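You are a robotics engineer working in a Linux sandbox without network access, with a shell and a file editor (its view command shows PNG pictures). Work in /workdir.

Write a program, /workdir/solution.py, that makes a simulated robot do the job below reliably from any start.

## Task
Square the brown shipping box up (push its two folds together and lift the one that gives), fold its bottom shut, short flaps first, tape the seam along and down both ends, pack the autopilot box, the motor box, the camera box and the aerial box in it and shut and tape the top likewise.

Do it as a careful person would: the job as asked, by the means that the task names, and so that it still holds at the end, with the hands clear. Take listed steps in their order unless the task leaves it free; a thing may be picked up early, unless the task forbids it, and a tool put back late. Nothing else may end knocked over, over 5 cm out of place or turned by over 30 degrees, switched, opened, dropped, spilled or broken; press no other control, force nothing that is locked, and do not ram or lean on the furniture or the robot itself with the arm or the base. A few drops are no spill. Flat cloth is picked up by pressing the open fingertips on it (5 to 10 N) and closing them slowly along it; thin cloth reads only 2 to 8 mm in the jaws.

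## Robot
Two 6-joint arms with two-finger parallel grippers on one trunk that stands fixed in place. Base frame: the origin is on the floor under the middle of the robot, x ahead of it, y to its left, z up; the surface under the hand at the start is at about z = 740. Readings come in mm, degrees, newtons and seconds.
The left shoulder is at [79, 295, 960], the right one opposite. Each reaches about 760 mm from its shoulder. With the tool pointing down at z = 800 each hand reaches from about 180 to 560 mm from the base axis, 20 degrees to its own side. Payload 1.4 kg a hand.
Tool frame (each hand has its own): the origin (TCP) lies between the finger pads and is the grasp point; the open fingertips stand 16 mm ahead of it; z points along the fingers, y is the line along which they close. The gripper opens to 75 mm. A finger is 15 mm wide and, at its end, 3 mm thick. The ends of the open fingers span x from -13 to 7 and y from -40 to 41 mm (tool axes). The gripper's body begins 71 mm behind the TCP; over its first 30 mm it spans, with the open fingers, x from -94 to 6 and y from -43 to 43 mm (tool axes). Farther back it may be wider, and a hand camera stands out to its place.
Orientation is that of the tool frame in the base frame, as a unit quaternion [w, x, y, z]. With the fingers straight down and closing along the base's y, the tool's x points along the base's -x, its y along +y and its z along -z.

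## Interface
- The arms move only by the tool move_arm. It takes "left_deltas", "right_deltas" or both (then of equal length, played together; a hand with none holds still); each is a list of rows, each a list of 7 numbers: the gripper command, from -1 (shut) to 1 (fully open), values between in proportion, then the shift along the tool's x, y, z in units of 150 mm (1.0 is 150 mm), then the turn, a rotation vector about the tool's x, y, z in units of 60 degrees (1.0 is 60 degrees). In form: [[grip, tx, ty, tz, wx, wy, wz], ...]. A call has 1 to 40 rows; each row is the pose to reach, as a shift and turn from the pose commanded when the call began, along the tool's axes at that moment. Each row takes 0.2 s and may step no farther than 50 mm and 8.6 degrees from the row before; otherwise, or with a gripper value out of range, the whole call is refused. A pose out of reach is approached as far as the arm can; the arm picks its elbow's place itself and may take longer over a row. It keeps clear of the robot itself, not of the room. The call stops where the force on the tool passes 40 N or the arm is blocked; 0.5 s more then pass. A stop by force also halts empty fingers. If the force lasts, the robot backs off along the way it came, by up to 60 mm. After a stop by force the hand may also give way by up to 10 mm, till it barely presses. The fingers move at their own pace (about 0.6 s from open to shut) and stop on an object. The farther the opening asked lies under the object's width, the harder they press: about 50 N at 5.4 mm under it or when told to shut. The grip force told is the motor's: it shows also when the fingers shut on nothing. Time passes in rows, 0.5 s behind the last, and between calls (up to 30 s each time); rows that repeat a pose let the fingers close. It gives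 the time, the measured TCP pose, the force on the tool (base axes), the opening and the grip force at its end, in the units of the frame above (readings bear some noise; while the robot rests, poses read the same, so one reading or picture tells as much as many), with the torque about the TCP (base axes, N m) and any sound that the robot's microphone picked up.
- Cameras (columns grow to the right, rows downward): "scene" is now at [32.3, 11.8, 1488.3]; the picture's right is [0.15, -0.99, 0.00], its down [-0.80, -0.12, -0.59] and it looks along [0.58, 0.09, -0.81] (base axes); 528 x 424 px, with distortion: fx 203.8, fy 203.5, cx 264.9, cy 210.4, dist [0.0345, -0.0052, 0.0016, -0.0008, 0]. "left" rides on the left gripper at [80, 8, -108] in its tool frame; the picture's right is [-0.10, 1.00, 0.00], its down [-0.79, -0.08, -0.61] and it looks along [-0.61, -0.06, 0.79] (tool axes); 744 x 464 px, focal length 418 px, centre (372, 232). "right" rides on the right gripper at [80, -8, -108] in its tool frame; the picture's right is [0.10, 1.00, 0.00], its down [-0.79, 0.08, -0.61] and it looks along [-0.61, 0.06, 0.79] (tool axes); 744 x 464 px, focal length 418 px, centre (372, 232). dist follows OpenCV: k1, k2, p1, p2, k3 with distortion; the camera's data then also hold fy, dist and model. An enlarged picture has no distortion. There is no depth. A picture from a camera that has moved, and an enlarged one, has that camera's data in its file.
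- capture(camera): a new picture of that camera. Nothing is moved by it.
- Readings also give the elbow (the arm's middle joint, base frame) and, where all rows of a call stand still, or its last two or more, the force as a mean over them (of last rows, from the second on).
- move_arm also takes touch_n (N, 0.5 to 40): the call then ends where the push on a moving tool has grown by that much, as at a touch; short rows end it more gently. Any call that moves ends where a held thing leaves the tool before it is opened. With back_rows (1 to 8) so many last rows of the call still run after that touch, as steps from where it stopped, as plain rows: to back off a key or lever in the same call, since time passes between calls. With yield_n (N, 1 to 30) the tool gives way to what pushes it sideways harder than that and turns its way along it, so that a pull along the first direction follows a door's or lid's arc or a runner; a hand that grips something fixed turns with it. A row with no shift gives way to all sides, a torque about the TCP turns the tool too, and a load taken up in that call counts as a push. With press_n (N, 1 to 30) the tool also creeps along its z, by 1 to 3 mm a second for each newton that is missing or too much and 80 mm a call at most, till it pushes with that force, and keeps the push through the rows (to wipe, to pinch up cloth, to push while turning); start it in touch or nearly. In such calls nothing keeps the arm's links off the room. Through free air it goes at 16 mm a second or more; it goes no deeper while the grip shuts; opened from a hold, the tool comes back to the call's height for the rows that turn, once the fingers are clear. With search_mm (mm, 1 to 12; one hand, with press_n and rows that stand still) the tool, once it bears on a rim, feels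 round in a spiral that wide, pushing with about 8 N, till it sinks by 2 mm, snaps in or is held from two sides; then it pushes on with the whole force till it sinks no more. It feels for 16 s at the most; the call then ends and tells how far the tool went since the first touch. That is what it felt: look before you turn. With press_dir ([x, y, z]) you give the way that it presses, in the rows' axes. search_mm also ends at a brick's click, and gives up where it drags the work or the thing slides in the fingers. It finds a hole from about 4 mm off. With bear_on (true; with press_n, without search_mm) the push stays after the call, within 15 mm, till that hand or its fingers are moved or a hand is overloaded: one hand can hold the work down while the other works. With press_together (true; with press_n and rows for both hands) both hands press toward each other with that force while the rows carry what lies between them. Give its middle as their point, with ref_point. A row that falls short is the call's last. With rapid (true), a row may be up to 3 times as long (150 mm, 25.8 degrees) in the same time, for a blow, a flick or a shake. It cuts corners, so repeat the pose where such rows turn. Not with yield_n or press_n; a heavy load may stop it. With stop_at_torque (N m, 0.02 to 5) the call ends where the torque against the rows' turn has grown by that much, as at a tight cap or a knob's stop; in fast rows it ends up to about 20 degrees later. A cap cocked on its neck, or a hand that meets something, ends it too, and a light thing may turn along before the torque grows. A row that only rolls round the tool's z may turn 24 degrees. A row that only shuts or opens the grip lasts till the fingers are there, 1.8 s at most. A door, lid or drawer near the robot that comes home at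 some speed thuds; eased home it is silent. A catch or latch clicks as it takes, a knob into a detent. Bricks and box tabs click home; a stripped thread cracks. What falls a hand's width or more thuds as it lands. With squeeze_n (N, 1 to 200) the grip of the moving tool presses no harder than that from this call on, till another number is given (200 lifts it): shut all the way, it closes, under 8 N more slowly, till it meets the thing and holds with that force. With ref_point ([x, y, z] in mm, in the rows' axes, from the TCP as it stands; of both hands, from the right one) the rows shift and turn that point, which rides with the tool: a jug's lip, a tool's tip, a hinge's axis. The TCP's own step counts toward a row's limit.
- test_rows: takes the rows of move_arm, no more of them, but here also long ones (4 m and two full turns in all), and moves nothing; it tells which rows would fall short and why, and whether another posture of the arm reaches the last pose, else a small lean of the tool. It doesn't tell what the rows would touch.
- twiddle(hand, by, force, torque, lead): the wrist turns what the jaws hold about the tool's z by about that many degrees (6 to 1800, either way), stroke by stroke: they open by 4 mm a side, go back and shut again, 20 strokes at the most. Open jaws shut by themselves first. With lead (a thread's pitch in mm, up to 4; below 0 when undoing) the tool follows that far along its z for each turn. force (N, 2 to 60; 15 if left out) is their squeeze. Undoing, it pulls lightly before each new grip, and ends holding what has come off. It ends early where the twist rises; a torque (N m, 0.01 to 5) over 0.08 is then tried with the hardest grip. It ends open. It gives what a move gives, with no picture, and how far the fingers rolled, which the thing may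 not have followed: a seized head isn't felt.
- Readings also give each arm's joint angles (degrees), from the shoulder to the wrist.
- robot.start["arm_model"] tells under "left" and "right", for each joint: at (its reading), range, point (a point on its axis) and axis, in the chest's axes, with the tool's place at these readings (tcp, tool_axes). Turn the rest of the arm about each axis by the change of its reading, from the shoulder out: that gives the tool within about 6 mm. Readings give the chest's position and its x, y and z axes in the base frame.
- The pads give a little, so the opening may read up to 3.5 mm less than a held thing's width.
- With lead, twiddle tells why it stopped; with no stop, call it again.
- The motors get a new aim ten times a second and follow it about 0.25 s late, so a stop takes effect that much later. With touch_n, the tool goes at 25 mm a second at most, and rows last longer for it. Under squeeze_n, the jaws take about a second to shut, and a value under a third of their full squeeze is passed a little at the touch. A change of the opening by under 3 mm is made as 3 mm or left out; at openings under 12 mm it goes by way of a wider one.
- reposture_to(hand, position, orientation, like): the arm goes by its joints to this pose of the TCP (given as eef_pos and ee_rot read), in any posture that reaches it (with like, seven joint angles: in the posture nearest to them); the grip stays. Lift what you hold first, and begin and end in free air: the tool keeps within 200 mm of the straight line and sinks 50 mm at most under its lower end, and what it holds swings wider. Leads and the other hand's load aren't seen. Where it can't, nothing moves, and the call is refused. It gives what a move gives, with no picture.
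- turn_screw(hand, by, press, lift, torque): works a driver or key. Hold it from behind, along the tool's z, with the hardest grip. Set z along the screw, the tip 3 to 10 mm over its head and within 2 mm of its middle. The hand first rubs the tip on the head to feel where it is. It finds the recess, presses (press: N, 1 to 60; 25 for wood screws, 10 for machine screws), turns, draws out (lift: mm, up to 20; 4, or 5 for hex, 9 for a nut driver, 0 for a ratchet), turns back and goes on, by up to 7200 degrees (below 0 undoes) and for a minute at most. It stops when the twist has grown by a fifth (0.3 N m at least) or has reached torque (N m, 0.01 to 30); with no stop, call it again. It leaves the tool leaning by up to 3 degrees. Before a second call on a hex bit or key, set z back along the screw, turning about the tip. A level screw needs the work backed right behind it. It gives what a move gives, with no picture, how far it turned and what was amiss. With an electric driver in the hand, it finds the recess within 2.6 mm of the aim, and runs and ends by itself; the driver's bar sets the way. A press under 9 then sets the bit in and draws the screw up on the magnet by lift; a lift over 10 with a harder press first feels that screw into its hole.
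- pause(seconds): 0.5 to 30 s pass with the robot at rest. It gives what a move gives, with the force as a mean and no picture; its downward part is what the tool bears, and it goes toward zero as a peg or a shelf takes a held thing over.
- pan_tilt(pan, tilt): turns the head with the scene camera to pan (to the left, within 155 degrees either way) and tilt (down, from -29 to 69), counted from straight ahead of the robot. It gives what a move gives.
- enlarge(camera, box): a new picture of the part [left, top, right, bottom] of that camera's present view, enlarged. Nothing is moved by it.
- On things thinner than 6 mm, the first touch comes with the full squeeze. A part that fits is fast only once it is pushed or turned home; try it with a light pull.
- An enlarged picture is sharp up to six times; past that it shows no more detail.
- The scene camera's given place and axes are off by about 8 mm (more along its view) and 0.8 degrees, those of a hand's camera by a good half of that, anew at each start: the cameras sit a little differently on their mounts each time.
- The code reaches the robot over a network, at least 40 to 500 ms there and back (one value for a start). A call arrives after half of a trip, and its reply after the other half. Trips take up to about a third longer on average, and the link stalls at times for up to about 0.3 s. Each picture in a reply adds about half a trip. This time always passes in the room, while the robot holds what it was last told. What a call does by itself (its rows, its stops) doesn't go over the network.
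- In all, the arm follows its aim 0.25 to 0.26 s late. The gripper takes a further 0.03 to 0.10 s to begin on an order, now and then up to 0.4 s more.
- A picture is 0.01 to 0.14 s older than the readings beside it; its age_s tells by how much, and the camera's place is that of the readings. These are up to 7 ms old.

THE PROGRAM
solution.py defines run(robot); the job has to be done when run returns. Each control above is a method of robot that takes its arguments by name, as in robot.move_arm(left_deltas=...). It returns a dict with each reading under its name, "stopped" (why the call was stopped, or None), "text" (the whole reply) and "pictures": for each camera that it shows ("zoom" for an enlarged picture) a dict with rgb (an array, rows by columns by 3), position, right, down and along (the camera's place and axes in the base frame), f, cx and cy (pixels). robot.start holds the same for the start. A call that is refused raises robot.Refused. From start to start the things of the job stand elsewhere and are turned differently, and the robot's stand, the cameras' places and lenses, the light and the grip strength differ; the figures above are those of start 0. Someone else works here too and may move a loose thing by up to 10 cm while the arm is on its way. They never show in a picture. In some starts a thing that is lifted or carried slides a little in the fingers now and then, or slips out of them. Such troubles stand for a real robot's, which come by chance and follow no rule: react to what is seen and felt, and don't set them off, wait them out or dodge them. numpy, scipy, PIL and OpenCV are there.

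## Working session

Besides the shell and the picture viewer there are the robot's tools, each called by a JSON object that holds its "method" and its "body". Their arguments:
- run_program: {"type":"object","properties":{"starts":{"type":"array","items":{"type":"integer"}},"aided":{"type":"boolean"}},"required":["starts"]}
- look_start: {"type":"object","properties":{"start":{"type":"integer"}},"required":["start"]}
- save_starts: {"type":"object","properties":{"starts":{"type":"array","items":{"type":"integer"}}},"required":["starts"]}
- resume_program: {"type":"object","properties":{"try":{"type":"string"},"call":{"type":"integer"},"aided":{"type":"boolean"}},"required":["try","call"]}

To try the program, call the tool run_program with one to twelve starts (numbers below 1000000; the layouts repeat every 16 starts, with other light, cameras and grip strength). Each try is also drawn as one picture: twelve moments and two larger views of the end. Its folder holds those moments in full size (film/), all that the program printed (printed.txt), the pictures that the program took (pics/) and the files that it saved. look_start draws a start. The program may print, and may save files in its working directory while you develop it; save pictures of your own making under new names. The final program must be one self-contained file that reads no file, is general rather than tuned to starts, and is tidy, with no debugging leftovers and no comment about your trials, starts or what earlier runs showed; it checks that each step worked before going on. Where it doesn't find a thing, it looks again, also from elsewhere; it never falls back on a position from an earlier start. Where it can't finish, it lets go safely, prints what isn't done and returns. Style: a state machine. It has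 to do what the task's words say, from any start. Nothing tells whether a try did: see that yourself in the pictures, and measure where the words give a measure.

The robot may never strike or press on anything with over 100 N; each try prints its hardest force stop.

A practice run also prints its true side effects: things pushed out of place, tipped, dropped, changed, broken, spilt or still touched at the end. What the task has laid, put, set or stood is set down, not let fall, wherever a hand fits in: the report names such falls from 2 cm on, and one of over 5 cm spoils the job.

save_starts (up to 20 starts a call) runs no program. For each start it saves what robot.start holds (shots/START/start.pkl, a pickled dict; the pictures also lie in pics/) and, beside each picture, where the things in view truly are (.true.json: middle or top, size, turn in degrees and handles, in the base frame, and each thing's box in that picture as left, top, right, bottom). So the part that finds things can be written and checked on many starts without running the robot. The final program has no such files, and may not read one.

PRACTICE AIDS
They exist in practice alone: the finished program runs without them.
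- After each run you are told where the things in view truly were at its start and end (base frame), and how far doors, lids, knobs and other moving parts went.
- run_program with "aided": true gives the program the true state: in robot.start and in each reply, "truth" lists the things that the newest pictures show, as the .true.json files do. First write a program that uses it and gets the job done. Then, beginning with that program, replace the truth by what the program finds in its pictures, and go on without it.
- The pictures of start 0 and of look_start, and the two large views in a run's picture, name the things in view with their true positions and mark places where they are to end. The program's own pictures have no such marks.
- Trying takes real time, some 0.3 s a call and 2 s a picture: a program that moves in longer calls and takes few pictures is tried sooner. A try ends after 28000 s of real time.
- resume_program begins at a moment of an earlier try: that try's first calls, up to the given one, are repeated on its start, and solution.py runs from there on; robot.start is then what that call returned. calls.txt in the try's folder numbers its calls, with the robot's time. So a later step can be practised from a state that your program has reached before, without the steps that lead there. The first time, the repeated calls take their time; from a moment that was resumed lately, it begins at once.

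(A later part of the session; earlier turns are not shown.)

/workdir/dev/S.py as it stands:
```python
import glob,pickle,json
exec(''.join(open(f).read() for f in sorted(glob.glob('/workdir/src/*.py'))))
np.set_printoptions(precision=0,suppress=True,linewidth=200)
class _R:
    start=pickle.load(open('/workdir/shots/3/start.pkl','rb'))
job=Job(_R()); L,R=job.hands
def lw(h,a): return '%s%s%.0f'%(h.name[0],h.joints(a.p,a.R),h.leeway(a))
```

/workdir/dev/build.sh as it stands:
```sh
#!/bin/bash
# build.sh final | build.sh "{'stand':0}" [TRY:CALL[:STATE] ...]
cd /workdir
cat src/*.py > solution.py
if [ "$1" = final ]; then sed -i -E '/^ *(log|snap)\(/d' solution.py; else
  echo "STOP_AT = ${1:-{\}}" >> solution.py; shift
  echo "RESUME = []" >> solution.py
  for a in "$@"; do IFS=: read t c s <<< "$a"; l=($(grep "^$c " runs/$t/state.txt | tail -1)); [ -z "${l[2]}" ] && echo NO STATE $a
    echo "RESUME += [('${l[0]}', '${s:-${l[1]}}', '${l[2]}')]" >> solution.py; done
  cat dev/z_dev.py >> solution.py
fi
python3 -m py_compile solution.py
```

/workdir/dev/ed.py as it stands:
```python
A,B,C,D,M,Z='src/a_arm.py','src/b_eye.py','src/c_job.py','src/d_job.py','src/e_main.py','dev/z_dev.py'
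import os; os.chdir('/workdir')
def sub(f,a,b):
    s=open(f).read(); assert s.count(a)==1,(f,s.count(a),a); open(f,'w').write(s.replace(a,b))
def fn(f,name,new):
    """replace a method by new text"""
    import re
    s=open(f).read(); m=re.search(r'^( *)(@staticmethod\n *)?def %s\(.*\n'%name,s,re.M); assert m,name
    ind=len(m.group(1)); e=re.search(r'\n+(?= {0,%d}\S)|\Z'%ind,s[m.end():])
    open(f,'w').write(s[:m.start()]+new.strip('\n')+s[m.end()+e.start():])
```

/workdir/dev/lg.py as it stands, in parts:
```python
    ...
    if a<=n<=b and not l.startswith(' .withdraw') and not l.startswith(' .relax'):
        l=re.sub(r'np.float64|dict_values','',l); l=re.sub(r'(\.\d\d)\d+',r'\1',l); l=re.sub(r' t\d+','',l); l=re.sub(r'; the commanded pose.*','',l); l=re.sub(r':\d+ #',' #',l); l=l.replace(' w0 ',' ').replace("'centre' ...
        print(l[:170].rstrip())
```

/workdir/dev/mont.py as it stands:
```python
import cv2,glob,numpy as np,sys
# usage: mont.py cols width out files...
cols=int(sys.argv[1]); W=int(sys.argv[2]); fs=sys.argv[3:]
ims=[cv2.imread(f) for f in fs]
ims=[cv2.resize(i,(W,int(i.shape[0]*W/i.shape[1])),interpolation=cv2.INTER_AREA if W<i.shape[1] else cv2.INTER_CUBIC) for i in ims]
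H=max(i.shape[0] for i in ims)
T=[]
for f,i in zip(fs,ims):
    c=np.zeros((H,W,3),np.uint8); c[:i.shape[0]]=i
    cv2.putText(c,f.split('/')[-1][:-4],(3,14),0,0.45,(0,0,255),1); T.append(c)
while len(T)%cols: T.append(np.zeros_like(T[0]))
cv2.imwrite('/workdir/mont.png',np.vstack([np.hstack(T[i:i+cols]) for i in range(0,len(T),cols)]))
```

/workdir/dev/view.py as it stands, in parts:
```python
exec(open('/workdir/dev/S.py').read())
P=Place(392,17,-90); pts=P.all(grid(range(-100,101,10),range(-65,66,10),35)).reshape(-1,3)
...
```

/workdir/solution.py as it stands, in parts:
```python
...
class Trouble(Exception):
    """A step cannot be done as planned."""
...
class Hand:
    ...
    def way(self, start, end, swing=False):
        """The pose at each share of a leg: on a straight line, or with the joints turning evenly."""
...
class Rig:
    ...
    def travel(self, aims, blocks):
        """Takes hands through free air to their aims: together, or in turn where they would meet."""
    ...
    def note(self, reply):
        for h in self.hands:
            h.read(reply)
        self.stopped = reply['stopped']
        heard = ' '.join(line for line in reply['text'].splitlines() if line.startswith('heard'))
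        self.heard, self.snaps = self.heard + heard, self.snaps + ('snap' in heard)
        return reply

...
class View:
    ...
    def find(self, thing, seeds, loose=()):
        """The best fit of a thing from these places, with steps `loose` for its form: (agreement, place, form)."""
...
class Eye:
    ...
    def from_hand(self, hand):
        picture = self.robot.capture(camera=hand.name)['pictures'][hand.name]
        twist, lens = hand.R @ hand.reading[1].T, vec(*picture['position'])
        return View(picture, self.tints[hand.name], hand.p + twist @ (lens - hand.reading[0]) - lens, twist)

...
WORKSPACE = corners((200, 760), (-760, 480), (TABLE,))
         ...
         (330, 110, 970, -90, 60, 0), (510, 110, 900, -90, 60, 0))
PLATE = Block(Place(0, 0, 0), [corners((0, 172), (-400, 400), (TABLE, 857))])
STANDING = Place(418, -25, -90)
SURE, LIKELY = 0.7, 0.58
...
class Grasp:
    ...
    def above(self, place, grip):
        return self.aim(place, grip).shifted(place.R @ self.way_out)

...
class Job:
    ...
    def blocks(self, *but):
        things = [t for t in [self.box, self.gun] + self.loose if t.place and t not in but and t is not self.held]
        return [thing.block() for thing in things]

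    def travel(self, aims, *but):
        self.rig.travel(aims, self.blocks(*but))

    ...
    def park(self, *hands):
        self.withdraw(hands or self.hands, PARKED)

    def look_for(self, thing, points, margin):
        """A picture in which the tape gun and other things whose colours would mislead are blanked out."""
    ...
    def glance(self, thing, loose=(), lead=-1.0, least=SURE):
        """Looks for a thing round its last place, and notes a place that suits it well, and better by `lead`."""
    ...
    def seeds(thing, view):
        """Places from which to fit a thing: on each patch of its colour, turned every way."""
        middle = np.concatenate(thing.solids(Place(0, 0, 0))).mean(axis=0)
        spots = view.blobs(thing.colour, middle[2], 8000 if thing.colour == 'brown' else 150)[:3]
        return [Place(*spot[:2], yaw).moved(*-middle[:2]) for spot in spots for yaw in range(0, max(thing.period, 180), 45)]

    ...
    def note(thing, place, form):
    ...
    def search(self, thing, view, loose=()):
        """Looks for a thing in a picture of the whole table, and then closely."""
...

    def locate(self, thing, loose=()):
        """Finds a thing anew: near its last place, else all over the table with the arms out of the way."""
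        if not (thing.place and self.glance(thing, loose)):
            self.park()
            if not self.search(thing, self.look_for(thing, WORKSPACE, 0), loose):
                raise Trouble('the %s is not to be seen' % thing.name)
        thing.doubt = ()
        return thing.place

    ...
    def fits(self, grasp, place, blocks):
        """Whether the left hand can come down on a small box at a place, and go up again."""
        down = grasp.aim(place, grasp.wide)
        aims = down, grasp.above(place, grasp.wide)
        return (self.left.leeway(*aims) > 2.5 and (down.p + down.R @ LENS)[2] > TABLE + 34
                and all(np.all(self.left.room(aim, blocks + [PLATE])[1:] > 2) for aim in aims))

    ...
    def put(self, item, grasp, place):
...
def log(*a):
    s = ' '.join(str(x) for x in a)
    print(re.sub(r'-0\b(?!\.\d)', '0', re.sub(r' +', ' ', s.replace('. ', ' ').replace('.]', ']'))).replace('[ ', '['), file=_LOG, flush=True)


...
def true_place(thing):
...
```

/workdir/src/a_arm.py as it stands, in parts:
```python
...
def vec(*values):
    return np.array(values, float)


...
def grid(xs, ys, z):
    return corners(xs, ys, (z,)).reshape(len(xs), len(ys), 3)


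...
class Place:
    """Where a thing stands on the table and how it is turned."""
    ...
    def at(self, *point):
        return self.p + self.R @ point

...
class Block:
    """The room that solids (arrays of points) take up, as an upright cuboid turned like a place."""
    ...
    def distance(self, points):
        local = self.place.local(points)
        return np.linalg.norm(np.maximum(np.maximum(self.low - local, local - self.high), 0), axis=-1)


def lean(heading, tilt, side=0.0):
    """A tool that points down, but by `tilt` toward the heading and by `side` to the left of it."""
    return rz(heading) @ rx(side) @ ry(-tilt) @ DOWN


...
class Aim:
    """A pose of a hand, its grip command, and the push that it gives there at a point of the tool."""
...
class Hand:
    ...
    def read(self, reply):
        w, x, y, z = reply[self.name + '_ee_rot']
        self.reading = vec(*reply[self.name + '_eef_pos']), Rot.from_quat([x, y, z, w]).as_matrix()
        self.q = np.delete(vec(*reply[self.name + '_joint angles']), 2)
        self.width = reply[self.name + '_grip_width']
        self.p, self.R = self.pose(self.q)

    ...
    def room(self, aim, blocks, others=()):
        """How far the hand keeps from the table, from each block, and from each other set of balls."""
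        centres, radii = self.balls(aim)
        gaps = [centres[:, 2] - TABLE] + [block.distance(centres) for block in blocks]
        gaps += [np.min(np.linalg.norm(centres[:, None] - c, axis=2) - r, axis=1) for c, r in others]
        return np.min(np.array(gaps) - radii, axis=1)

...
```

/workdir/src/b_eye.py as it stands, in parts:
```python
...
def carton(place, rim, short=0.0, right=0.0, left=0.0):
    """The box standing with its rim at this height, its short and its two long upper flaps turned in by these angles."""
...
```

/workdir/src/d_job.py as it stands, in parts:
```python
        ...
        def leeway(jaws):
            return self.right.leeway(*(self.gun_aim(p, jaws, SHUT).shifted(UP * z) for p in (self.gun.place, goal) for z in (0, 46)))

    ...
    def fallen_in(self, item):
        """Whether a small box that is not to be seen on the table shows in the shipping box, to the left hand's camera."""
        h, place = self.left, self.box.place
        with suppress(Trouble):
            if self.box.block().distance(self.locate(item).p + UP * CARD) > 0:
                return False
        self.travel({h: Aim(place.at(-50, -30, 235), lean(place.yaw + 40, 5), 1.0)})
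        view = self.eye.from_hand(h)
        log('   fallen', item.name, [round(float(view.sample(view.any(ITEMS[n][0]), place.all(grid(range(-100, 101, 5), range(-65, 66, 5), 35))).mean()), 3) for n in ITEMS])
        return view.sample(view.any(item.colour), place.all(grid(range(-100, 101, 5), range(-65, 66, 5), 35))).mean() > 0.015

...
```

```bash
cd /workdir; for r in 104_start305 105_start308; do grep "fallen\|items\|!\|pack:1996\|== " runs/$r/log.txt | sed "s/'//g; s/\.0\b//g; s/array//g; s/[()]//g" | cut -c1-190; done
```

```text
== pack #469 t748
 .sight_held:2290 #482 t776 L[393 72 962] e[-1 6 1] r1 F[2 -1 1] w75 !thud 
!! Trouble test drop [pack, 1991, sight_held, 2291]
== let_go #483 t783
== pack #485 t786
 .fallen_in:1955 #492 t799 L[352 62 958] e[0 0 -2] r0 F[2 -2 0] w75 
 fallen autopilot [0.167, 0, 0, 0]
== pack #493 t799
 .pack:1996 #508 t827 L[357 7 771] e[7 -5 7] r2 F[-1 1 2] w54 
 items {aut: [6., 40., 22], 0, mot: [-8., -31., 24], -90}
== pack #513 t831
 .pack:1996 #531 t865 L[350 -31 766] e[1 0 5] r0 F[0 0 3] w45 
 items {aut: [11., 40., 22], 1, mot: [-3., -31., 24], -89, cam: [63., -37., 25], 1}
== pack #536 t870
 .pack:1996 #552 t902 L[436 -24 784] e[6 -6 28] r2 F[-4 4 12] w35 
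 items {aut: [12., 43., 21], 0, mot: [-1., -26., 23], -89, cam: [65., -33., 25], 1, aer: [70., 50., 48], 0}
== pack #557 t906
== stop before short_flaps #557 t906
== end #557 t906
== pack #440 t609
 .sight_held:2290 #455 t635 L[384 73 967] e[5 0 -2] r1 F[3 -1 0] w75 !thud 
!! Trouble test drop [pack, 1991, sight_held, 2291]
== let_go #456 t641
== pack #458 t643
 .fallen_in:1955 #464 t654 L[357 68 956] e[-1 -1 -3] r1 F[1 0 0] w75 
 fallen motor [0.107, 0.009, 0, 0]
!! Trouble the motor is not to be seen [pack, 1975, locate, 1015]
== let_go #468 t658
== pack #469 t660
 .fallen_in:1955 #475 t666 L[356 70 960] e[-3 1 1] r1 F[-2 2 -1] w75 
 fallen motor [0.105, 0.01, 0, 0]
!! Trouble the motor is not to be seen [pack, 1975, locate, 1015]
== let_go #479 t670
== pack #480 t671
 .fallen_in:1955 #486 t677 L[356 66 957] e[-3 -4 -2] r1 F[-5 4 -3] w75 
 fallen motor [0.109, 0.01, 0, 0]
!! Trouble the motor is not to be seen [pack, 1975, locate, 1015]
== let_go #490 t682
== pack #491 t683
 .fallen_in:1955 #497 t689 L[355 68 954] e[-4 -3 -5] r1 F[-4 4 -3] w75 
 fallen motor [0.11, 0.012, 0, 0]
!! Trouble the motor is not to be seen [pack, 1975, locate, 1015]
== let_go #501 t694
== pack #502 t695
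 .fallen_in:1955 #508 t701 L[355 66 958] e[-4 -4 -1] r0 F[-1 1 0] w75 
 fallen motor [0.106, 0.011, 0, 0]
!! Trouble the motor is not to be seen [pack, 1975, locate, 1015]
== let_go #512 t706
== pack #513 t707
 .fallen_in:1955 #519 t713 L[357 69 960] e[-2 -1 1] r1 F[-5 4 -2] w75 
 fallen motor [0.113, 0.01, 0, 0]
!! Trouble the motor is not to be seen [pack, 1975, locate, 1015]
== let_go #523 t717
== pack #524 t719
 .fallen_in:1955 #530 t725 L[357 69 957] e[-2 -2 -2] r1 F[2 -1 0] w75 
 fallen motor [0.101, 0.01, 0, 0]
!! Trouble the motor is not to be seen [pack, 1975, locate, 1015]
== end #534 t729
```

```bash
cd /workdir; python3 dev/mont.py 2 744 $(ls runs/105_start308/pics/*left.png | sort -V | tail -1) $(ls runs/104_start305/pics/*left.png | sort -V | sed -n 4p); ls runs/104_start305/pics/*left.png | sort -V | head
```

```text
runs/104_start305/pics/519_left.png
runs/104_start305/pics/524_left.png
runs/104_start305/pics/544_left.png
runs/104_start305/pics/549_left.png
runs/104_start305/pics/561_left.png
runs/104_start305/pics/564_left.png
runs/104_start305/pics/571_left.png
runs/104_start305/pics/585_left.png
runs/104_start305/pics/588_left.png
runs/104_start305/pics/594_left.png
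```

View /workdir/mont.png

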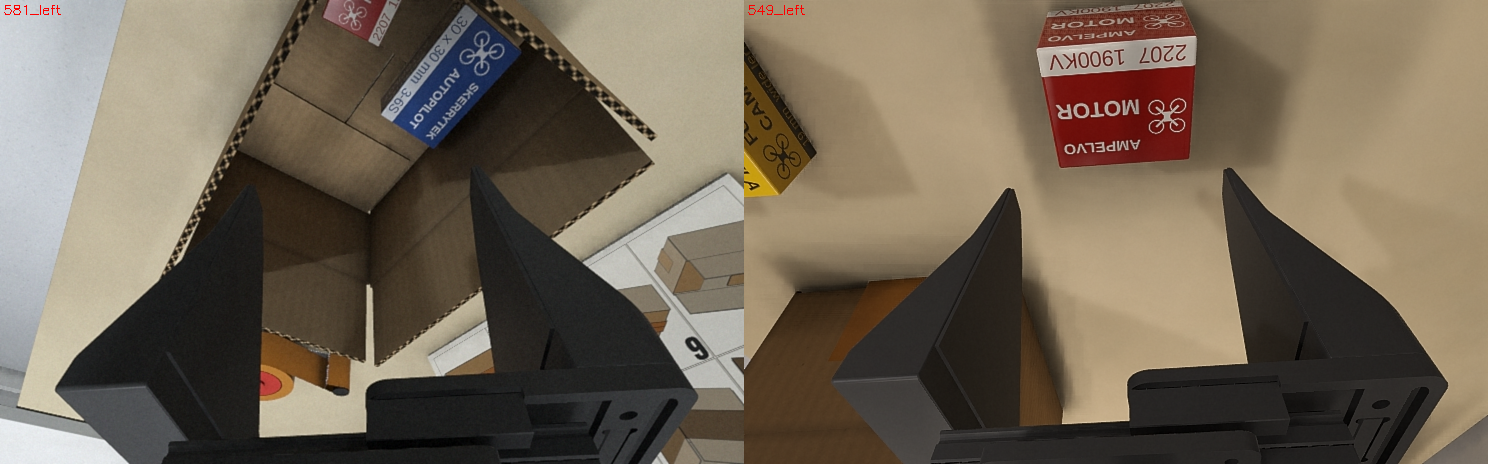

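```bash
cd /workdir; python3 - <<'E'
exec(open('/workdir/dev/ed.py').read())
sub(D,"Aim(place.at(-50, -30, 235), lean(place.yaw + 40, 5), 1.0)","Aim(place.at(-62, -42, 235), lean(place.yaw + 40, 5), 1.0)")
sub(D,".mean() > 0.015",".mean() > 0.004")
exec(open('/workdir/dev/S.py').read())
for P in (Place(390,15,-90),Place(420,30,-84),Place(370,0,-96)): print(lw(L,Aim(P.at(-62,-42,235),lean(P.yaw+40,5),1.0)))
E
sed -n '/def fallen_in/,/def finish/p' src/d_job.py
```

```text
l[ 39.  26.  73.  76.  89. -11.]12
l[35. 29. 68. 78. 89. -9.]10
l[ 42.  25.  75.  76.  89. -14.]12
    def fallen_in(self, item):
        """Whether a small box that is not to be seen on the table shows in the shipping box, to the left hand's camera."""
        h, place = self.left, self.box.place
        with suppress(Trouble):
            if self.box.block().distance(self.locate(item).p + UP * CARD) > 0:
                return False
        self.travel({h: Aim(place.at(-62, -42, 235), lean(place.yaw + 40, 5), 1.0)})
        view = self.eye.from_hand(h)
        log('   fallen', item.name, [round(float(view.sample(view.any(ITEMS[n][0]), place.all(grid(range(-100, 101, 5), range(-65, 66, 5), 35))).mean()), 3) for n in ITEMS])
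        return view.sample(view.any(item.colour), place.all(grid(range(-100, 101, 5), range(-65, 66, 5), 35))).mean() > 0.004

    def pack(self):
        """Puts the next small box in: on the floor, or on one that has fallen in."""
        if not self.loose:
            return 'short_flaps'
        h, rig, item = self.left, self.rig, self.loose[0]
        self.park()
        place = self.locate(self.box)
        if not place.near(self.packing, 24, 7):
            self.slide(self.packing)
            return 'pack'
        if item.doubt and self.fallen_in(item):
            print('the %s box has fallen into the shipping box' % item.name)
            self.loose.remove(item)
            self.heap = max(self.heap, item.form[2])
            return 'pack'
        grasp = self.packing_grasp(item, self.locate(item), self.blocks(item))
        if not grasp or item.misses > 1 or item.tipped():
            if not (self.make_room(item) or self.shift(item, [self.box.block()]) or self.fetch(item)):
                raise Trouble('the %s box cannot be reached' % item.name)
            return 'pack'
        self.pick(item, grasp)
        u, v, tilt, side, along = PACKING[item.name]

        def over(share, up):
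            turn = place.R @ rx(side * share)
            middle = place.at(u - 8 * np.sign(u) * (1 - share), v * share, 2 * CARD + up + item.form[1] / 2 * abs(sin(side * share)))
            return Aim(middle - shift + turn @ (along, 0, grasp.point[2]), turn @ lean(0, max(tilt, (up - 140) / 3)), SHUT)

        shift = np.zeros(3)
        self.approach(self.box, {h: over(0.3, 195)})
        rig.settle(h)
        shift = self.sight_held(item, grasp)
        way = [over(0.3, 188), over(0.45, 125), over(1, 58)]
        try:
            rig.do(*(Leg({h: aim}, step=18) for aim in way))
            rig.settle(h, tries=1)
            rig.go(Leg({h: over(1, 14)}, step=12), Leg({h: over(1, -3)}, step=6))
            snap('in', ['left'])
            if not grasp.holds(h) or h.p[2] > over(1, 15 + self.heap).p[2]:
                raise Trouble('the %s box does not get to the floor' % item.name)
        except Trouble:
            self.relax()
            rig.go(*(Leg({h: aim}, step=15) for aim in way[::-1] if aim.p[2] > h.aim.p[2] or aim is way[0]))
            raise
        h.bear()
        self.held, wide = None, gap(grasp.width + 9)
        self.loose.remove(item)
        rig.do(Leg({h: Aim(grip=wide)}, rows=3), Leg({h: over(1, 42 + self.heap).shifted(0, wide)}, step=12),
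               Leg({h: over(0.4, 110).shifted(0, gap(20))}, step=20), {h: over(0.3, 190).shifted(0, gap(20))}, squeeze_n=FIRM)
        snap('out', ['left'])
        log('   items', {k[:3]: (np.round(place.local(vec(*t['centre']))), round(wrap(t['yaw'] - place.yaw, 180))) for k, t in DEV['truth'].items() if k.endswith(' box') and abs(t['centre'][1]) < 150})
        return 'pack'

    def finish(self):
```

```bash
cd /workdir; python3 - <<'E'
exec(open('/workdir/dev/S.py').read())
for x,y,hd,t in ((400,300,0,5),(350,280,0,5),(550,190,-70,5),(550,190,-70,15),(540,170,-60,12),(530,150,-60,12),(530,190,-60,12)):
    print(x,y,hd,t,lw(L,Aim(vec(x,y,975),lean(hd,t),1.0)))
E
sed -n 283,306p src/c_job.py
```

```text
400 300 0 5 l[-0. 20. 81. 74. 90. -0.]14
350 280 0 5 l[ 4.  9. 95. 71. 90.  4.]17
550 190 -70 5 l[ 15.  62.  14. 101.  86. -55.]-13
550 190 -70 15 l[ 13.  61.  14.  97.  77. -56.]-9
540 170 -60 12 l[ 16.  61.  14.  96.  82. -44.]-8
530 150 -60 12 l[ 18.  61.  14.  96.  82. -41.]-8
530 190 -60 12 l[ 14.  60.  14.  97.  81. -45.]-9
    # ------------------------------------------------------------ carrying the small boxes

    def lane(self):
        """The room that the shipping box and the hands round it will need."""
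        steps = [self.box.place.moved(75, 0).toward(self.station.moved(75, 0), s).moved(-75, 0) for s in np.linspace(0, 1, 7)]
        work = Block(Place(0, 0, 0), [corners((150, 600), (-330, 150), (TABLE, TABLE + 250))])
        return [work] + [self.box.block(place) for place in steps]

    def packing_block(self):
        return Block(self.packing, [self.packing.all(corners((-124, 124), (-92, 92), (0, RIM['top'] + FLAP + 8)))])

    def fits(self, grasp, place, blocks):
        """Whether the left hand can come down on a small box at a place, and go up again."""
        down = grasp.aim(place, grasp.wide)
        aims = down, grasp.above(place, grasp.wide)
        return (self.left.leeway(*aims) > 2.5 and (down.p + down.R @ LENS)[2] > TABLE + 34
                and all(np.all(self.left.room(aim, blocks + [PLATE])[1:] > 2) for aim in aims))

    def grasps(self, item, place, blocks):
        """The grasps that the left hand can take on a small box, the straightest first."""
        options = product(range(0, 360, item.period), (0, 15, -15, 30, 42, 50), (0, 8, -8, 16, -16))
        for option in sorted(options, key=lambda o: abs(o[1]) / 5 + abs(o[2])):
            if self.fits(Grasp(item, *option), place, blocks):
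                yield Grasp(item, *option)
```

```bash
cd /workdir; cat > dev/view2.py <<'E'
exec(open('/workdir/dev/S.py').read())
pts=grid(range(495,600,10),range(-90,151,15),770).reshape(-1,3)
CAM=vec(80,8,-108); AX=np.column_stack([(-.1,1,0),(-.79,-.08,-.61),(-.61,-.06,.79)])
B=Block(Place(392,17,-90),carton(Place(392,17,-90),104.5))
out=[]
for hd,t,x,y,z in product((-110,-90,-70,-50),(0,8,16,24),range(480,601,30),range(160,311,50),(880,910,940,970)):
    a=Aim(vec(x,y,z),lean(hd,t),1.0)
    c=a.p+a.R@CAM; s=(pts-c)@a.R@AX; px=418*s[:,:2]/s[:,2:]
    ok=(abs(px[:,0])<345)&(px[:,1]>-200)&(px[:,1]<np.where(abs(px[:,0])<70,90,-60))
    for k in np.linspace(.1,.95,10): ok&=B.distance(c+(pts-c)*k)>0
    if ok.mean()>0.6:
        l=L.leeway(a)
        if l>4: out.append((round(float(ok.mean()),2),hd,t,x,y,z,round(l),round(min(L.room(a,[B])))))
print(*sorted(out)[::-1][:10],sep='\n')
E
python3 dev/view2.py
```

```text
(1.0, -70, 24, 480, 260, 970, 12, 115)
(1.0, -70, 24, 480, 260, 940, 15, 106)
(1.0, -70, 24, 480, 210, 940, 15, 59)
(1.0, -70, 16, 480, 310, 970, 9, 161)
(1.0, -70, 16, 480, 260, 970, 9, 116)
(1.0, -70, 16, 480, 210, 970, 9, 71)
(0.99, -70, 24, 480, 310, 970, 11, 163)
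(0.99, -70, 24, 480, 310, 940, 14, 154)
(0.99, -70, 24, 480, 260, 910, 18, 97)
(0.99, -70, 24, 480, 210, 910, 18, 50)
```

```bash
cd /workdir; python3 - <<'E'
exec(open('/workdir/dev/ed.py').read())
sub(C,'''    def locate(self, thing, loose=()):
        """Finds a thing anew: near its last place, else all over the table with the arms out of the way."""
        if not (thing.place and self.glance(thing, loose)):
            self.park()
            if not self.search(thing, self.look_for(thing, WORKSPACE, 0), loose):
''','''    def peer(self, item):
        """Looks for a small box with the left hand's camera, which also sees behind the shipping box."""
        for x, y, heading, tilt in VANTAGES:
            self.travel({self.left: Aim(vec(x, y, 960), lean(heading, tilt), 1.0)}, item)
            view = self.eye.from_hand(self.left)
            fit = view.find(item, self.seeds(item, view))
            log('   peer', item.name, fit[0], fit[1] and fit[1].p, fit[2])
            if fit[0] > SURE:
                self.note(item, *fit[1:])
                return True
        return False

    def locate(self, thing, loose=()):
        """Finds a thing anew: near its last place, else all over the table with the arms out of the way, else from above."""
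        if not (thing.place and self.glance(thing, loose)):
            self.park()
            if not (self.search(thing, self.look_for(thing, WORKSPACE, 0), loose) or thing.shape is cuboid and self.peer(thing)):
''')
sub(C,"PLATE = Block(","""# From where the left hand's camera looks over the table (x, y, heading, tilt).
VANTAGES = (480, 220, -70, 18), (330, 290, 0, 0)
PLATE = Block(""")
E
dev/build.sh "{'short_flaps':0,'!':5,'pack':5}" 095_start305:466 095_start308:437
cat > dev/extra_hide.py <<'E'
def extra(job):
    old, left = job.sight_held, [1]
    def sight_held(item, grasp):
        if left:
            left.pop(); was = item.place
            spots = [Place(x, y, yaw) for x in (550, 560, 570) for y in (40, 70) for yaw in (-90, 90, -60, 120)]
            spot = max(spots, key=lambda p: job.fits(grasp, p, job.blocks(item)))
            log('hide at', spot.p, spot.yaw, job.fits(grasp, spot, job.blocks(item)))
            job.put(item, grasp, spot); item.place = was
            raise Trouble('test hide')
        return old(item, grasp)
    job.sight_held = sight_held
E
cat dev/extra_hide.py >> solution.py; python3 -m py_compile solution.py
```

```text
(no output)
```

{"method": "resume_program", "body": {"try": "095_start308", "call": 437, "aided": true}}

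```text
start 308: the program ran to its end; ended at 741 s after 80 calls; force stops 0; side effects: none; picture: runs/106_start308/film.png
truly, at the start (base frame, mm): brown shipping box middle [406.0, -73.0, 742.0], turned -60.0 degrees; autopilot box middle [319.0, 166.0, 755.0], turned 80.0 degrees; brown shipping box inside top [367.0, -96.0, 818.0], turned -60.0 degrees; motor box middle [428.0, 308.0, 760.0], turned 86.0 degrees; camera box middle [342.0, 288.0, 757.0], turned -178.0 degrees; aerial box middle [480.0, 168.0, 755.0], turned -115.0 degrees; brown shipping box left bottom flap middle [315.0, -86.0, 748.0], turned to 0.0 degrees (shut 90.0, open 0.0); brown shipping box front bottom flap middle [329.0, -118.0, 742.0], turned to 0.0 degrees (shut 90.0, open 0.0); brown shipping box left wall middle [388.0, -43.0, 748.0], turned to 2.0 degrees (shut 90.0, open 0.0); brown shipping box left top flap middle [461.0, 0.0, 748.0], turned to 0.0 degrees (shut 90.0, open 0.0); brown shipping box back bottom flap middle [405.0, -247.0, 751.0], turned to 0.0 degrees (shut 90.0, open 0.0); brown shipping box front top flap middle [482.0, -28.0, 742.0], turned to 0.0 degrees (shut 90.0, open 0.0); brown shipping box back wall middle [482.0, -202.0, 751.0], turned to 178.0 degrees (shut 90.0, open 0.0); brown shipping box back top flap middle [558.0, -157.0, 751.0], turned to 0.0 degrees (shut 90.0, open 0.0)
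truly, at the end (base frame, mm): brown shipping box middle [462.0, 20.0, 792.0], turned -93.0 degrees; autopilot box middle [424.0, 68.0, 762.0], turned -93.0 degrees; motor box middle [290.0, 383.0, 760.0], turned 89.0 degrees; camera box middle [342.0, 288.0, 757.0], turned -178.0 degrees; aerial box middle [416.0, 218.0, 755.0], turned 1.0 degrees; brown shipping box left wall middle [391.0, 133.0, 792.0], turned to 88.3 degrees (shut 90.0, open 0.0); brown shipping box left top flap middle [391.0, 134.0, 877.0], turned to -1.4 degrees (shut 90.0, open 0.0); brown shipping box left bottom flap middle [390.0, 95.0, 746.0], turned to 89.8 degrees (shut 90.0, open 0.0); brown shipping box back wall middle [309.0, 23.0, 792.0], turned to 91.7 degrees (shut 90.0, open 0.0); brown shipping box back top flap middle [308.0, 23.0, 881.0], turned to -0.3 degrees (shut 90.0, open 0.0); brown shipping box front bottom flap middle [424.0, 22.0, 742.0], turned to 90.1 degrees (shut 90.0, open 0.0); brown shipping box front top flap middle [462.0, 20.0, 881.0], turned to 0.9 degrees (shut 90.0, open 0.0); brown shipping box right bottom flap middle [381.0, -52.0, 746.0], turned to 89.8 degrees (shut 90.0, open 0.0)
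truly, parts that move: brown shipping box left bottom flap turns from 90 (shut) to 0 (open) degrees: 0 at the start, 0 to 89.8 on the way, 89.8 at the end; brown shipping box front bottom flap turns from 90 (shut) to 0 (open) degrees: 0 at the start, 0 to 90.1 on the way, 90.1 at the end; brown shipping box left wall turns from 90 (shut) to 0 (open) degrees: 2 at the start, 2 to 88.3 on the way, 88.3 at the end; brown shipping box left top flap turns from 90 (shut) to 0 (open) degrees: 0 at the start, -1.5 to 0 on the way, -1.4 at the end; brown shipping box back bottom flap turns from 90 (shut) to 0 (open) degrees: 0 at the start, 0 to 90.1 on the way, 90.1 at the end; brown shipping box front top flap turns from 90 (shut) to 0 (open) degrees: 0 at the start, -1.3 to 0.9 on the way, 0.9 at the end; brown shipping box back wall turns from 90 (shut) to 0 (open) degrees: 178 at the start, 91.7 to 178 on the way, 91.7 at the end; brown shipping box back top flap turns from 90 (shut) to 0 (open) degrees: 0 at the start, -0.3 to 0 on the way, -0.3 at the end
pack: test hide
pack: the motor box was missed
pack: a move was stopped: stopped in row 3 (left hand): the held thing left the tool; the commanded pose is now the measured one
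pack: the motor box was missed
```

```bash
cd /workdir; grep -v "withdraw\|snap" runs/106_start308/log.txt | sed "s/'//g; s/\.0\b//g; s/array//g; s/[()]//g" | cut -c1-150 | tail -n +12 | head -70
```

```text
 .put:1255 #456 t637 L[560 20 818] e[10 -3 14] r2 F[0 0 0] w49 
 .put:1256 #457 t639 L[558 22 763] e[8 -1 11] r2 F[-3 2 1] w49 
 .put:1259 #458 t641 L[554 23 805] e[4 1 1] r0 F[5 -2 -1] w75 
!! Trouble test hide [pack, 2005, sight_held, 2305]
== let_go #458 t641
 .relax:2039 #459 t642 L[554 23 802] e[1 0 -3] r0 F[2 -2 0] w75 R[77 -522 977] e[-2 1 1] r0 F[1 -2 1] w0 
 .draw_back:2047 #460 t643 L[544 35 867] e[2 0 0] r0 F[7 -4 0] w75 
== pack #460 t643
 see #462 shipping ok [0.85] 383 22 -91 [104 0 0 0] 
 see #463 motor NO [0] 428 310 85 err-128 270 -4 
 see #466 motor ok [0.99] 550 39 90 [53 40 53] err-6 -1 1 
 see #467 motor ok [0.99] 550 39 90 [53 40 53] err-6 -1 1 
 .pick:1237 #468 t656 L[550 34 819] e[-3 -1 1] r0 F[-2 1 1] w72 
 hand #470 motor [0.89] vs scene 9 -6 0 err3 -7 1
 .pick:1240 #471 t659 L[557 31 764] e[-1 -1 -4] r1 F[-8 2 2] w72 
 .pick:1243 #474 t664 L[556 31 763] e[-1 -1 -5] r0 F[4 -2 -1] w51 
 .pick:1246 #475 t665 L[559 30 817] e[1 -1 -1] r0 F[0 0 -1] w75 
!! Trouble the motor box was missed [pack, 1991, shift, 1201, pick, 1247]
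== let_go #475 t665
 .relax:2039 #476 t666 L[561 28 821] e[2 -3 4] r0 F[-2 0 0] w75 R[79 -523 977] e[-1 0 0] r0 F[1 -1 0] w0 
 .draw_back:2047 #477 t668 L[553 43 875] e[0 0 -5] r1 F[2 -1 -1] w75 
== pack #477 t668
 see #479 shipping ok [0.85] 382 22 -92 [104 0 0 0] 
 see #480 motor ok [0.99] 554 39 90 err-2 -1 1 
 see #481 motor ok [0.99] 554 40 90 err-2 0 1 
 .pick:1237 #482 t679 L[561 39 800] e[3 -1 -4] r0 F[-7 2 1] w75 
 hand #484 motor [0.95] vs scene 4 -5 1 err2 -5 2
 .pick:1240 #485 t681 L[560 38 756] e[-1 1 1] r0 F[5 -2 0] w75 
 .pick:1243 #486 t684 L[560 38 754] e[-1 1 0] r0 F[1 0 2] w56 
 .pick:1250 #487 t686 L[561 36 810] e[0 0 0] r0 F[-4 2 0] w26 STOP stopped in row 3 left hand: the held thing left the tool; the commanded pose is now
!! Trouble a move was stopped: stopped in row 3 left hand: the held thing left the tool; the commanded pose is now the measured one [pack, 1991, shift
== let_go #487 t686
 .relax:2039 #488 t687 L[563 34 812] e[2 -2 2] r1 F[4 -2 0] w6 R[81 -524 976] e[0 0 0] r0 F[0 1 0] w0 
 .let_go:2064 #489 t689 L[562 35 811] e[1 -1 1] r0 F[3 -1 0] w28 
 .draw_back:2047 #490 t690 L[546 38 868] e[0 2 -5] r0 F[5 -1 -1] w28 
== pack #490 t690
 see #492 shipping ok [0.85] 383 22 -91 [104 0 0 0] 
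 see #493 motor ok [0.99] 554 39 92 [53 40 53] err-6 -2 1 
 see #494 motor ok [0.99] 554 40 92 [53 40 53] err-6 -1 1 
 .pick:1237 #495 t702 L[557 35 822] e[1 -1 4] r0 F[-8 3 0] w72 
 hand #497 motor [0.89] vs scene 7 -7 4 err1 -8 4
 .pick:1240 #498 t704 L[561 33 766] e[0 1 -1] r0 F[-2 0 1] w72 
 .pick:1243 #499 t707 L[558 33 763] e[-2 1 -5] r0 F[-4 1 1] w51 
 .pick:1246 #500 t709 L[560 32 815] e[-1 0 -2] r0 F[8 -3 1] w74 
!! Trouble the motor box was missed [pack, 1991, shift, 1201, pick, 1247]
== let_go #500 t709
 .relax:2039 #501 t710 L[560 32 815] e[0 0 0] r0 F[4 -1 0] w74 R[82 -528 976] e[1 -1 0] r0 F[0 -1 2] w0 
 .draw_back:2047 #502 t712 L[551 45 877] e[-1 1 -1] r0 F[0 0 -2] w74 
== pack #502 t712
 see #504 shipping ok [0.85] 383 22 -92 [104 0 0 0] 
 see #505 motor ok [0.99] 556 39 93 err-2 -1 0 
 see #506 motor ok [0.99] 556 39 93 err-2 -1 0 
 .pick:1237 #507 t723 L[560 29 810] e[1 -3 4] r1 F[1 0 0] w74 
 hand #509 motor [0.89] vs scene -1 4 2 err-3 3 2
 .pick:1240 #510 t726 L[555 34 755] e[-3 0 -1] r0 F[1 0 2] w74 
 .pick:1243 #513 t730 L[559 35 756] e[1 1 0] r0 F[-1 0 0] w52 
 .pick:1250 #514 t732 L[562 33 808] e[4 -1 2] r0 F[-1 0 -1] w50 
 .put:1255 #515 t738 L[287 388 806] e[-1 0 0] r0 F[-1 -1 1] w50 
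 .put:1256 #516 t739 L[289 389 757] e[1 1 3] r1 F[0 -2 5] w50 
 .put:1259 #517 t741 L[289 389 805] e[1 1 -1] r0 F[0 -2 -2] w75 
== stop before pack #517 t741
== end #517 t741
```

```bash
cd /workdir; dev/build.sh "{'short_flaps':0,'!':1,'pack':1}" 095_start305:466 095_start308:437
cat > dev/extra_hide.py <<'E'
def extra(job):
    def sight_held(item, grasp):
        was = item.place
        job.put(item, grasp, Place(535, 0, 90)); item.place = was
        for t in job.loose:
            t.doubt = t.forms; job.park()
            ok = job.peer(t); tr = true_place(t)
            log('PEER', t.name, ok, t.place.p, t.place.yaw, t.form, tr and (tr.p, tr.yaw))
        raise Trouble('test hide')
    job.sight_held = sight_held
E
cat dev/extra_hide.py >> solution.py; python3 -m py_compile solution.py
```

```text
(no output)
```

{"method": "resume_program", "body": {"try": "095_start308", "call": 437, "aided": true}}

```text
start 308: the program ran to its end; ended at 680 s after 36 calls; force stops 0; side effects: none; picture: runs/107_start308/film.png
truly, at the start (base frame, mm): brown shipping box middle [406.0, -73.0, 742.0], turned -60.0 degrees; autopilot box middle [319.0, 166.0, 755.0], turned 80.0 degrees; brown shipping box inside top [367.0, -96.0, 818.0], turned -60.0 degrees; motor box middle [428.0, 308.0, 760.0], turned 86.0 degrees; camera box middle [342.0, 288.0, 757.0], turned -178.0 degrees; aerial box middle [480.0, 168.0, 755.0], turned -115.0 degrees; brown shipping box left bottom flap middle [315.0, -86.0, 748.0], turned to 0.0 degrees (shut 90.0, open 0.0); brown shipping box front bottom flap middle [329.0, -118.0, 742.0], turned to 0.0 degrees (shut 90.0, open 0.0); brown shipping box left wall middle [388.0, -43.0, 748.0], turned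 to 2.0 degrees (shut 90.0, open 0.0); brown shipping box left top flap middle [461.0, 0.0, 748.0], turned to 0.0 degrees (shut 90.0, open 0.0); brown shipping box back bottom flap middle [405.0, -247.0, 751.0], turned to 0.0 degrees (shut 90.0, open 0.0); brown shipping box front top flap middle [482.0, -28.0, 742.0], turned to 0.0 degrees (shut 90.0, open 0.0); brown shipping box back wall middle [482.0, -202.0, 751.0], turned to 178.0 degrees (shut 90.0, open 0.0); brown shipping box back top flap middle [558.0, -157.0, 751.0], turned to 0.0 degrees (shut 90.0, open 0.0)
truly, at the end (base frame, mm): brown shipping box middle [460.0, 22.0, 792.0], turned -91.0 degrees; autopilot box middle [421.0, 69.0, 762.0], turned -91.0 degrees; motor box middle [538.0, 6.0, 760.0], turned 89.0 degrees; camera box middle [342.0, 288.0, 757.0], turned -178.0 degrees; aerial box middle [416.0, 218.0, 755.0], turned 1.0 degrees; brown shipping box left top flap middle [385.0, 134.0, 877.0], turned to -1.4 degrees (shut 90.0, open 0.0); brown shipping box left wall middle [385.0, 133.0, 792.0], turned to 88.3 degrees (shut 90.0, open 0.0); brown shipping box back top flap middle [306.0, 21.0, 881.0], turned to -0.3 degrees (shut 90.0, open 0.0); brown shipping box front top flap middle [461.0, 22.0, 881.0], turned to -1.3 degrees (shut 90.0, open 0.0); brown shipping box left bottom flap middle [386.0, 95.0, 746.0], turned to 89.8 degrees (shut 90.0, open 0.0); brown shipping box back wall middle [306.0, 21.0, 792.0], turned to 91.7 degrees (shut 90.0, open 0.0); brown shipping box back bottom flap middle [345.0, 20.0, 742.0], turned to 90.1 degrees (shut 90.0, open 0.0); brown shipping box front bottom flap middle [422.0, 23.0, 742.0], turned to 90.1 degrees (shut 90.0, open 0.0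); brown shipping box right top flap middle [382.0, -90.0, 877.0], turned to -0.1 degrees (shut 90.0, open 0.0); brown shipping box right bottom flap middle [381.0, -52.0, 746.0], turned to 89.8 degrees (shut 90.0, open 0.0); brown shipping box right wall middle [381.0, -90.0, 792.0], turned to 88.3 degrees (shut 90.0, open 0.0)
truly, parts that move: brown shipping box left bottom flap turns from 90 (shut) to 0 (open) degrees: 0 at the start, 0 to 89.8 on the way, 89.8 at the end; brown shipping box front bottom flap turns from 90 (shut) to 0 (open) degrees: 0 at the start, 0 to 90.1 on the way, 90.1 at the end; brown shipping box left wall turns from 90 (shut) to 0 (open) degrees: 2 at the start, 2 to 88.3 on the way, 88.3 at the end; brown shipping box left top flap turns from 90 (shut) to 0 (open) degrees: 0 at the start, -1.5 to 0 on the way, -1.4 at the end; brown shipping box back bottom flap turns from 90 (shut) to 0 (open) degrees: 0 at the start, 0 to 90.1 on the way, 90.1 at the end; brown shipping box front top flap turns from 90 (shut) to 0 (open) degrees: 0 at the start, -1.3 to 0 on the way, -1.3 at the end; brown shipping box back wall turns from 90 (shut) to 0 (open) degrees: 178 at the start, 91.7 to 178 on the way, 91.7 at the end; brown shipping box back top flap turns from 90 (shut) to 0 (open) degrees: 0 at the start, -0.3 to 0 on the way, -0.3 at the end
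pack: test hide
```

```bash
cd /workdir; grep -i "peer\|!!" runs/107_start308/log.txt | sed "s/'//g; s/\.0\b//g; s/array//g; s/[()]//g; s/np.float64//g" | cut -c1-170; python3 dev/mont.py 3 520 $(ls runs/107_start308/pics/*left.png | sort -V | tail -5)
```

```text
 .peer:1015 #460 t654 L[479 212 942] e[-3 -3 -3] r1 F[-5 0 -2] w75 
 peer motor 0.9075720829964969 [530.3 11.4 740 ] 53, 53, 40
PEER motor True [530.3 11.4 740 ] 97 53, 53, 40 [538., 6., 740], 89
 .peer:1015 #463 t664 L[476 213 940] e[-5 -2 -5] r1 F[-3 1 0] w75 
 peer camera 0 None None
 .peer:1015 #465 t667 L[334 290 942] e[4 0 -2] r0 F[3 -1 0] w75 
 peer camera 0.9710699525485994 [334.6 287.6 740 ] 65, 45, 35
PEER camera True [334.6 287.6 740 ] 1.4400000000000017 65, 45, 35 [342., 288., 740], -178
 .peer:1015 #468 t674 L[481 213 944] e[0 -3 -1] r0 F[-4 1 -1] w75 
 peer aerial 0 None None
 .peer:1015 #470 t677 L[332 289 945] e[2 -1 1] r0 F[4 0 2] w75 
 peer aerial 0.9417535254445125 [407.8 220.9 740 ] 85, 36, 30
PEER aerial True [407.8 220.9 740 ] 180 85, 36, 30 [416., 218., 740], 1
!! Trouble test hide [pack, 2005, sight_held, 2304]
```

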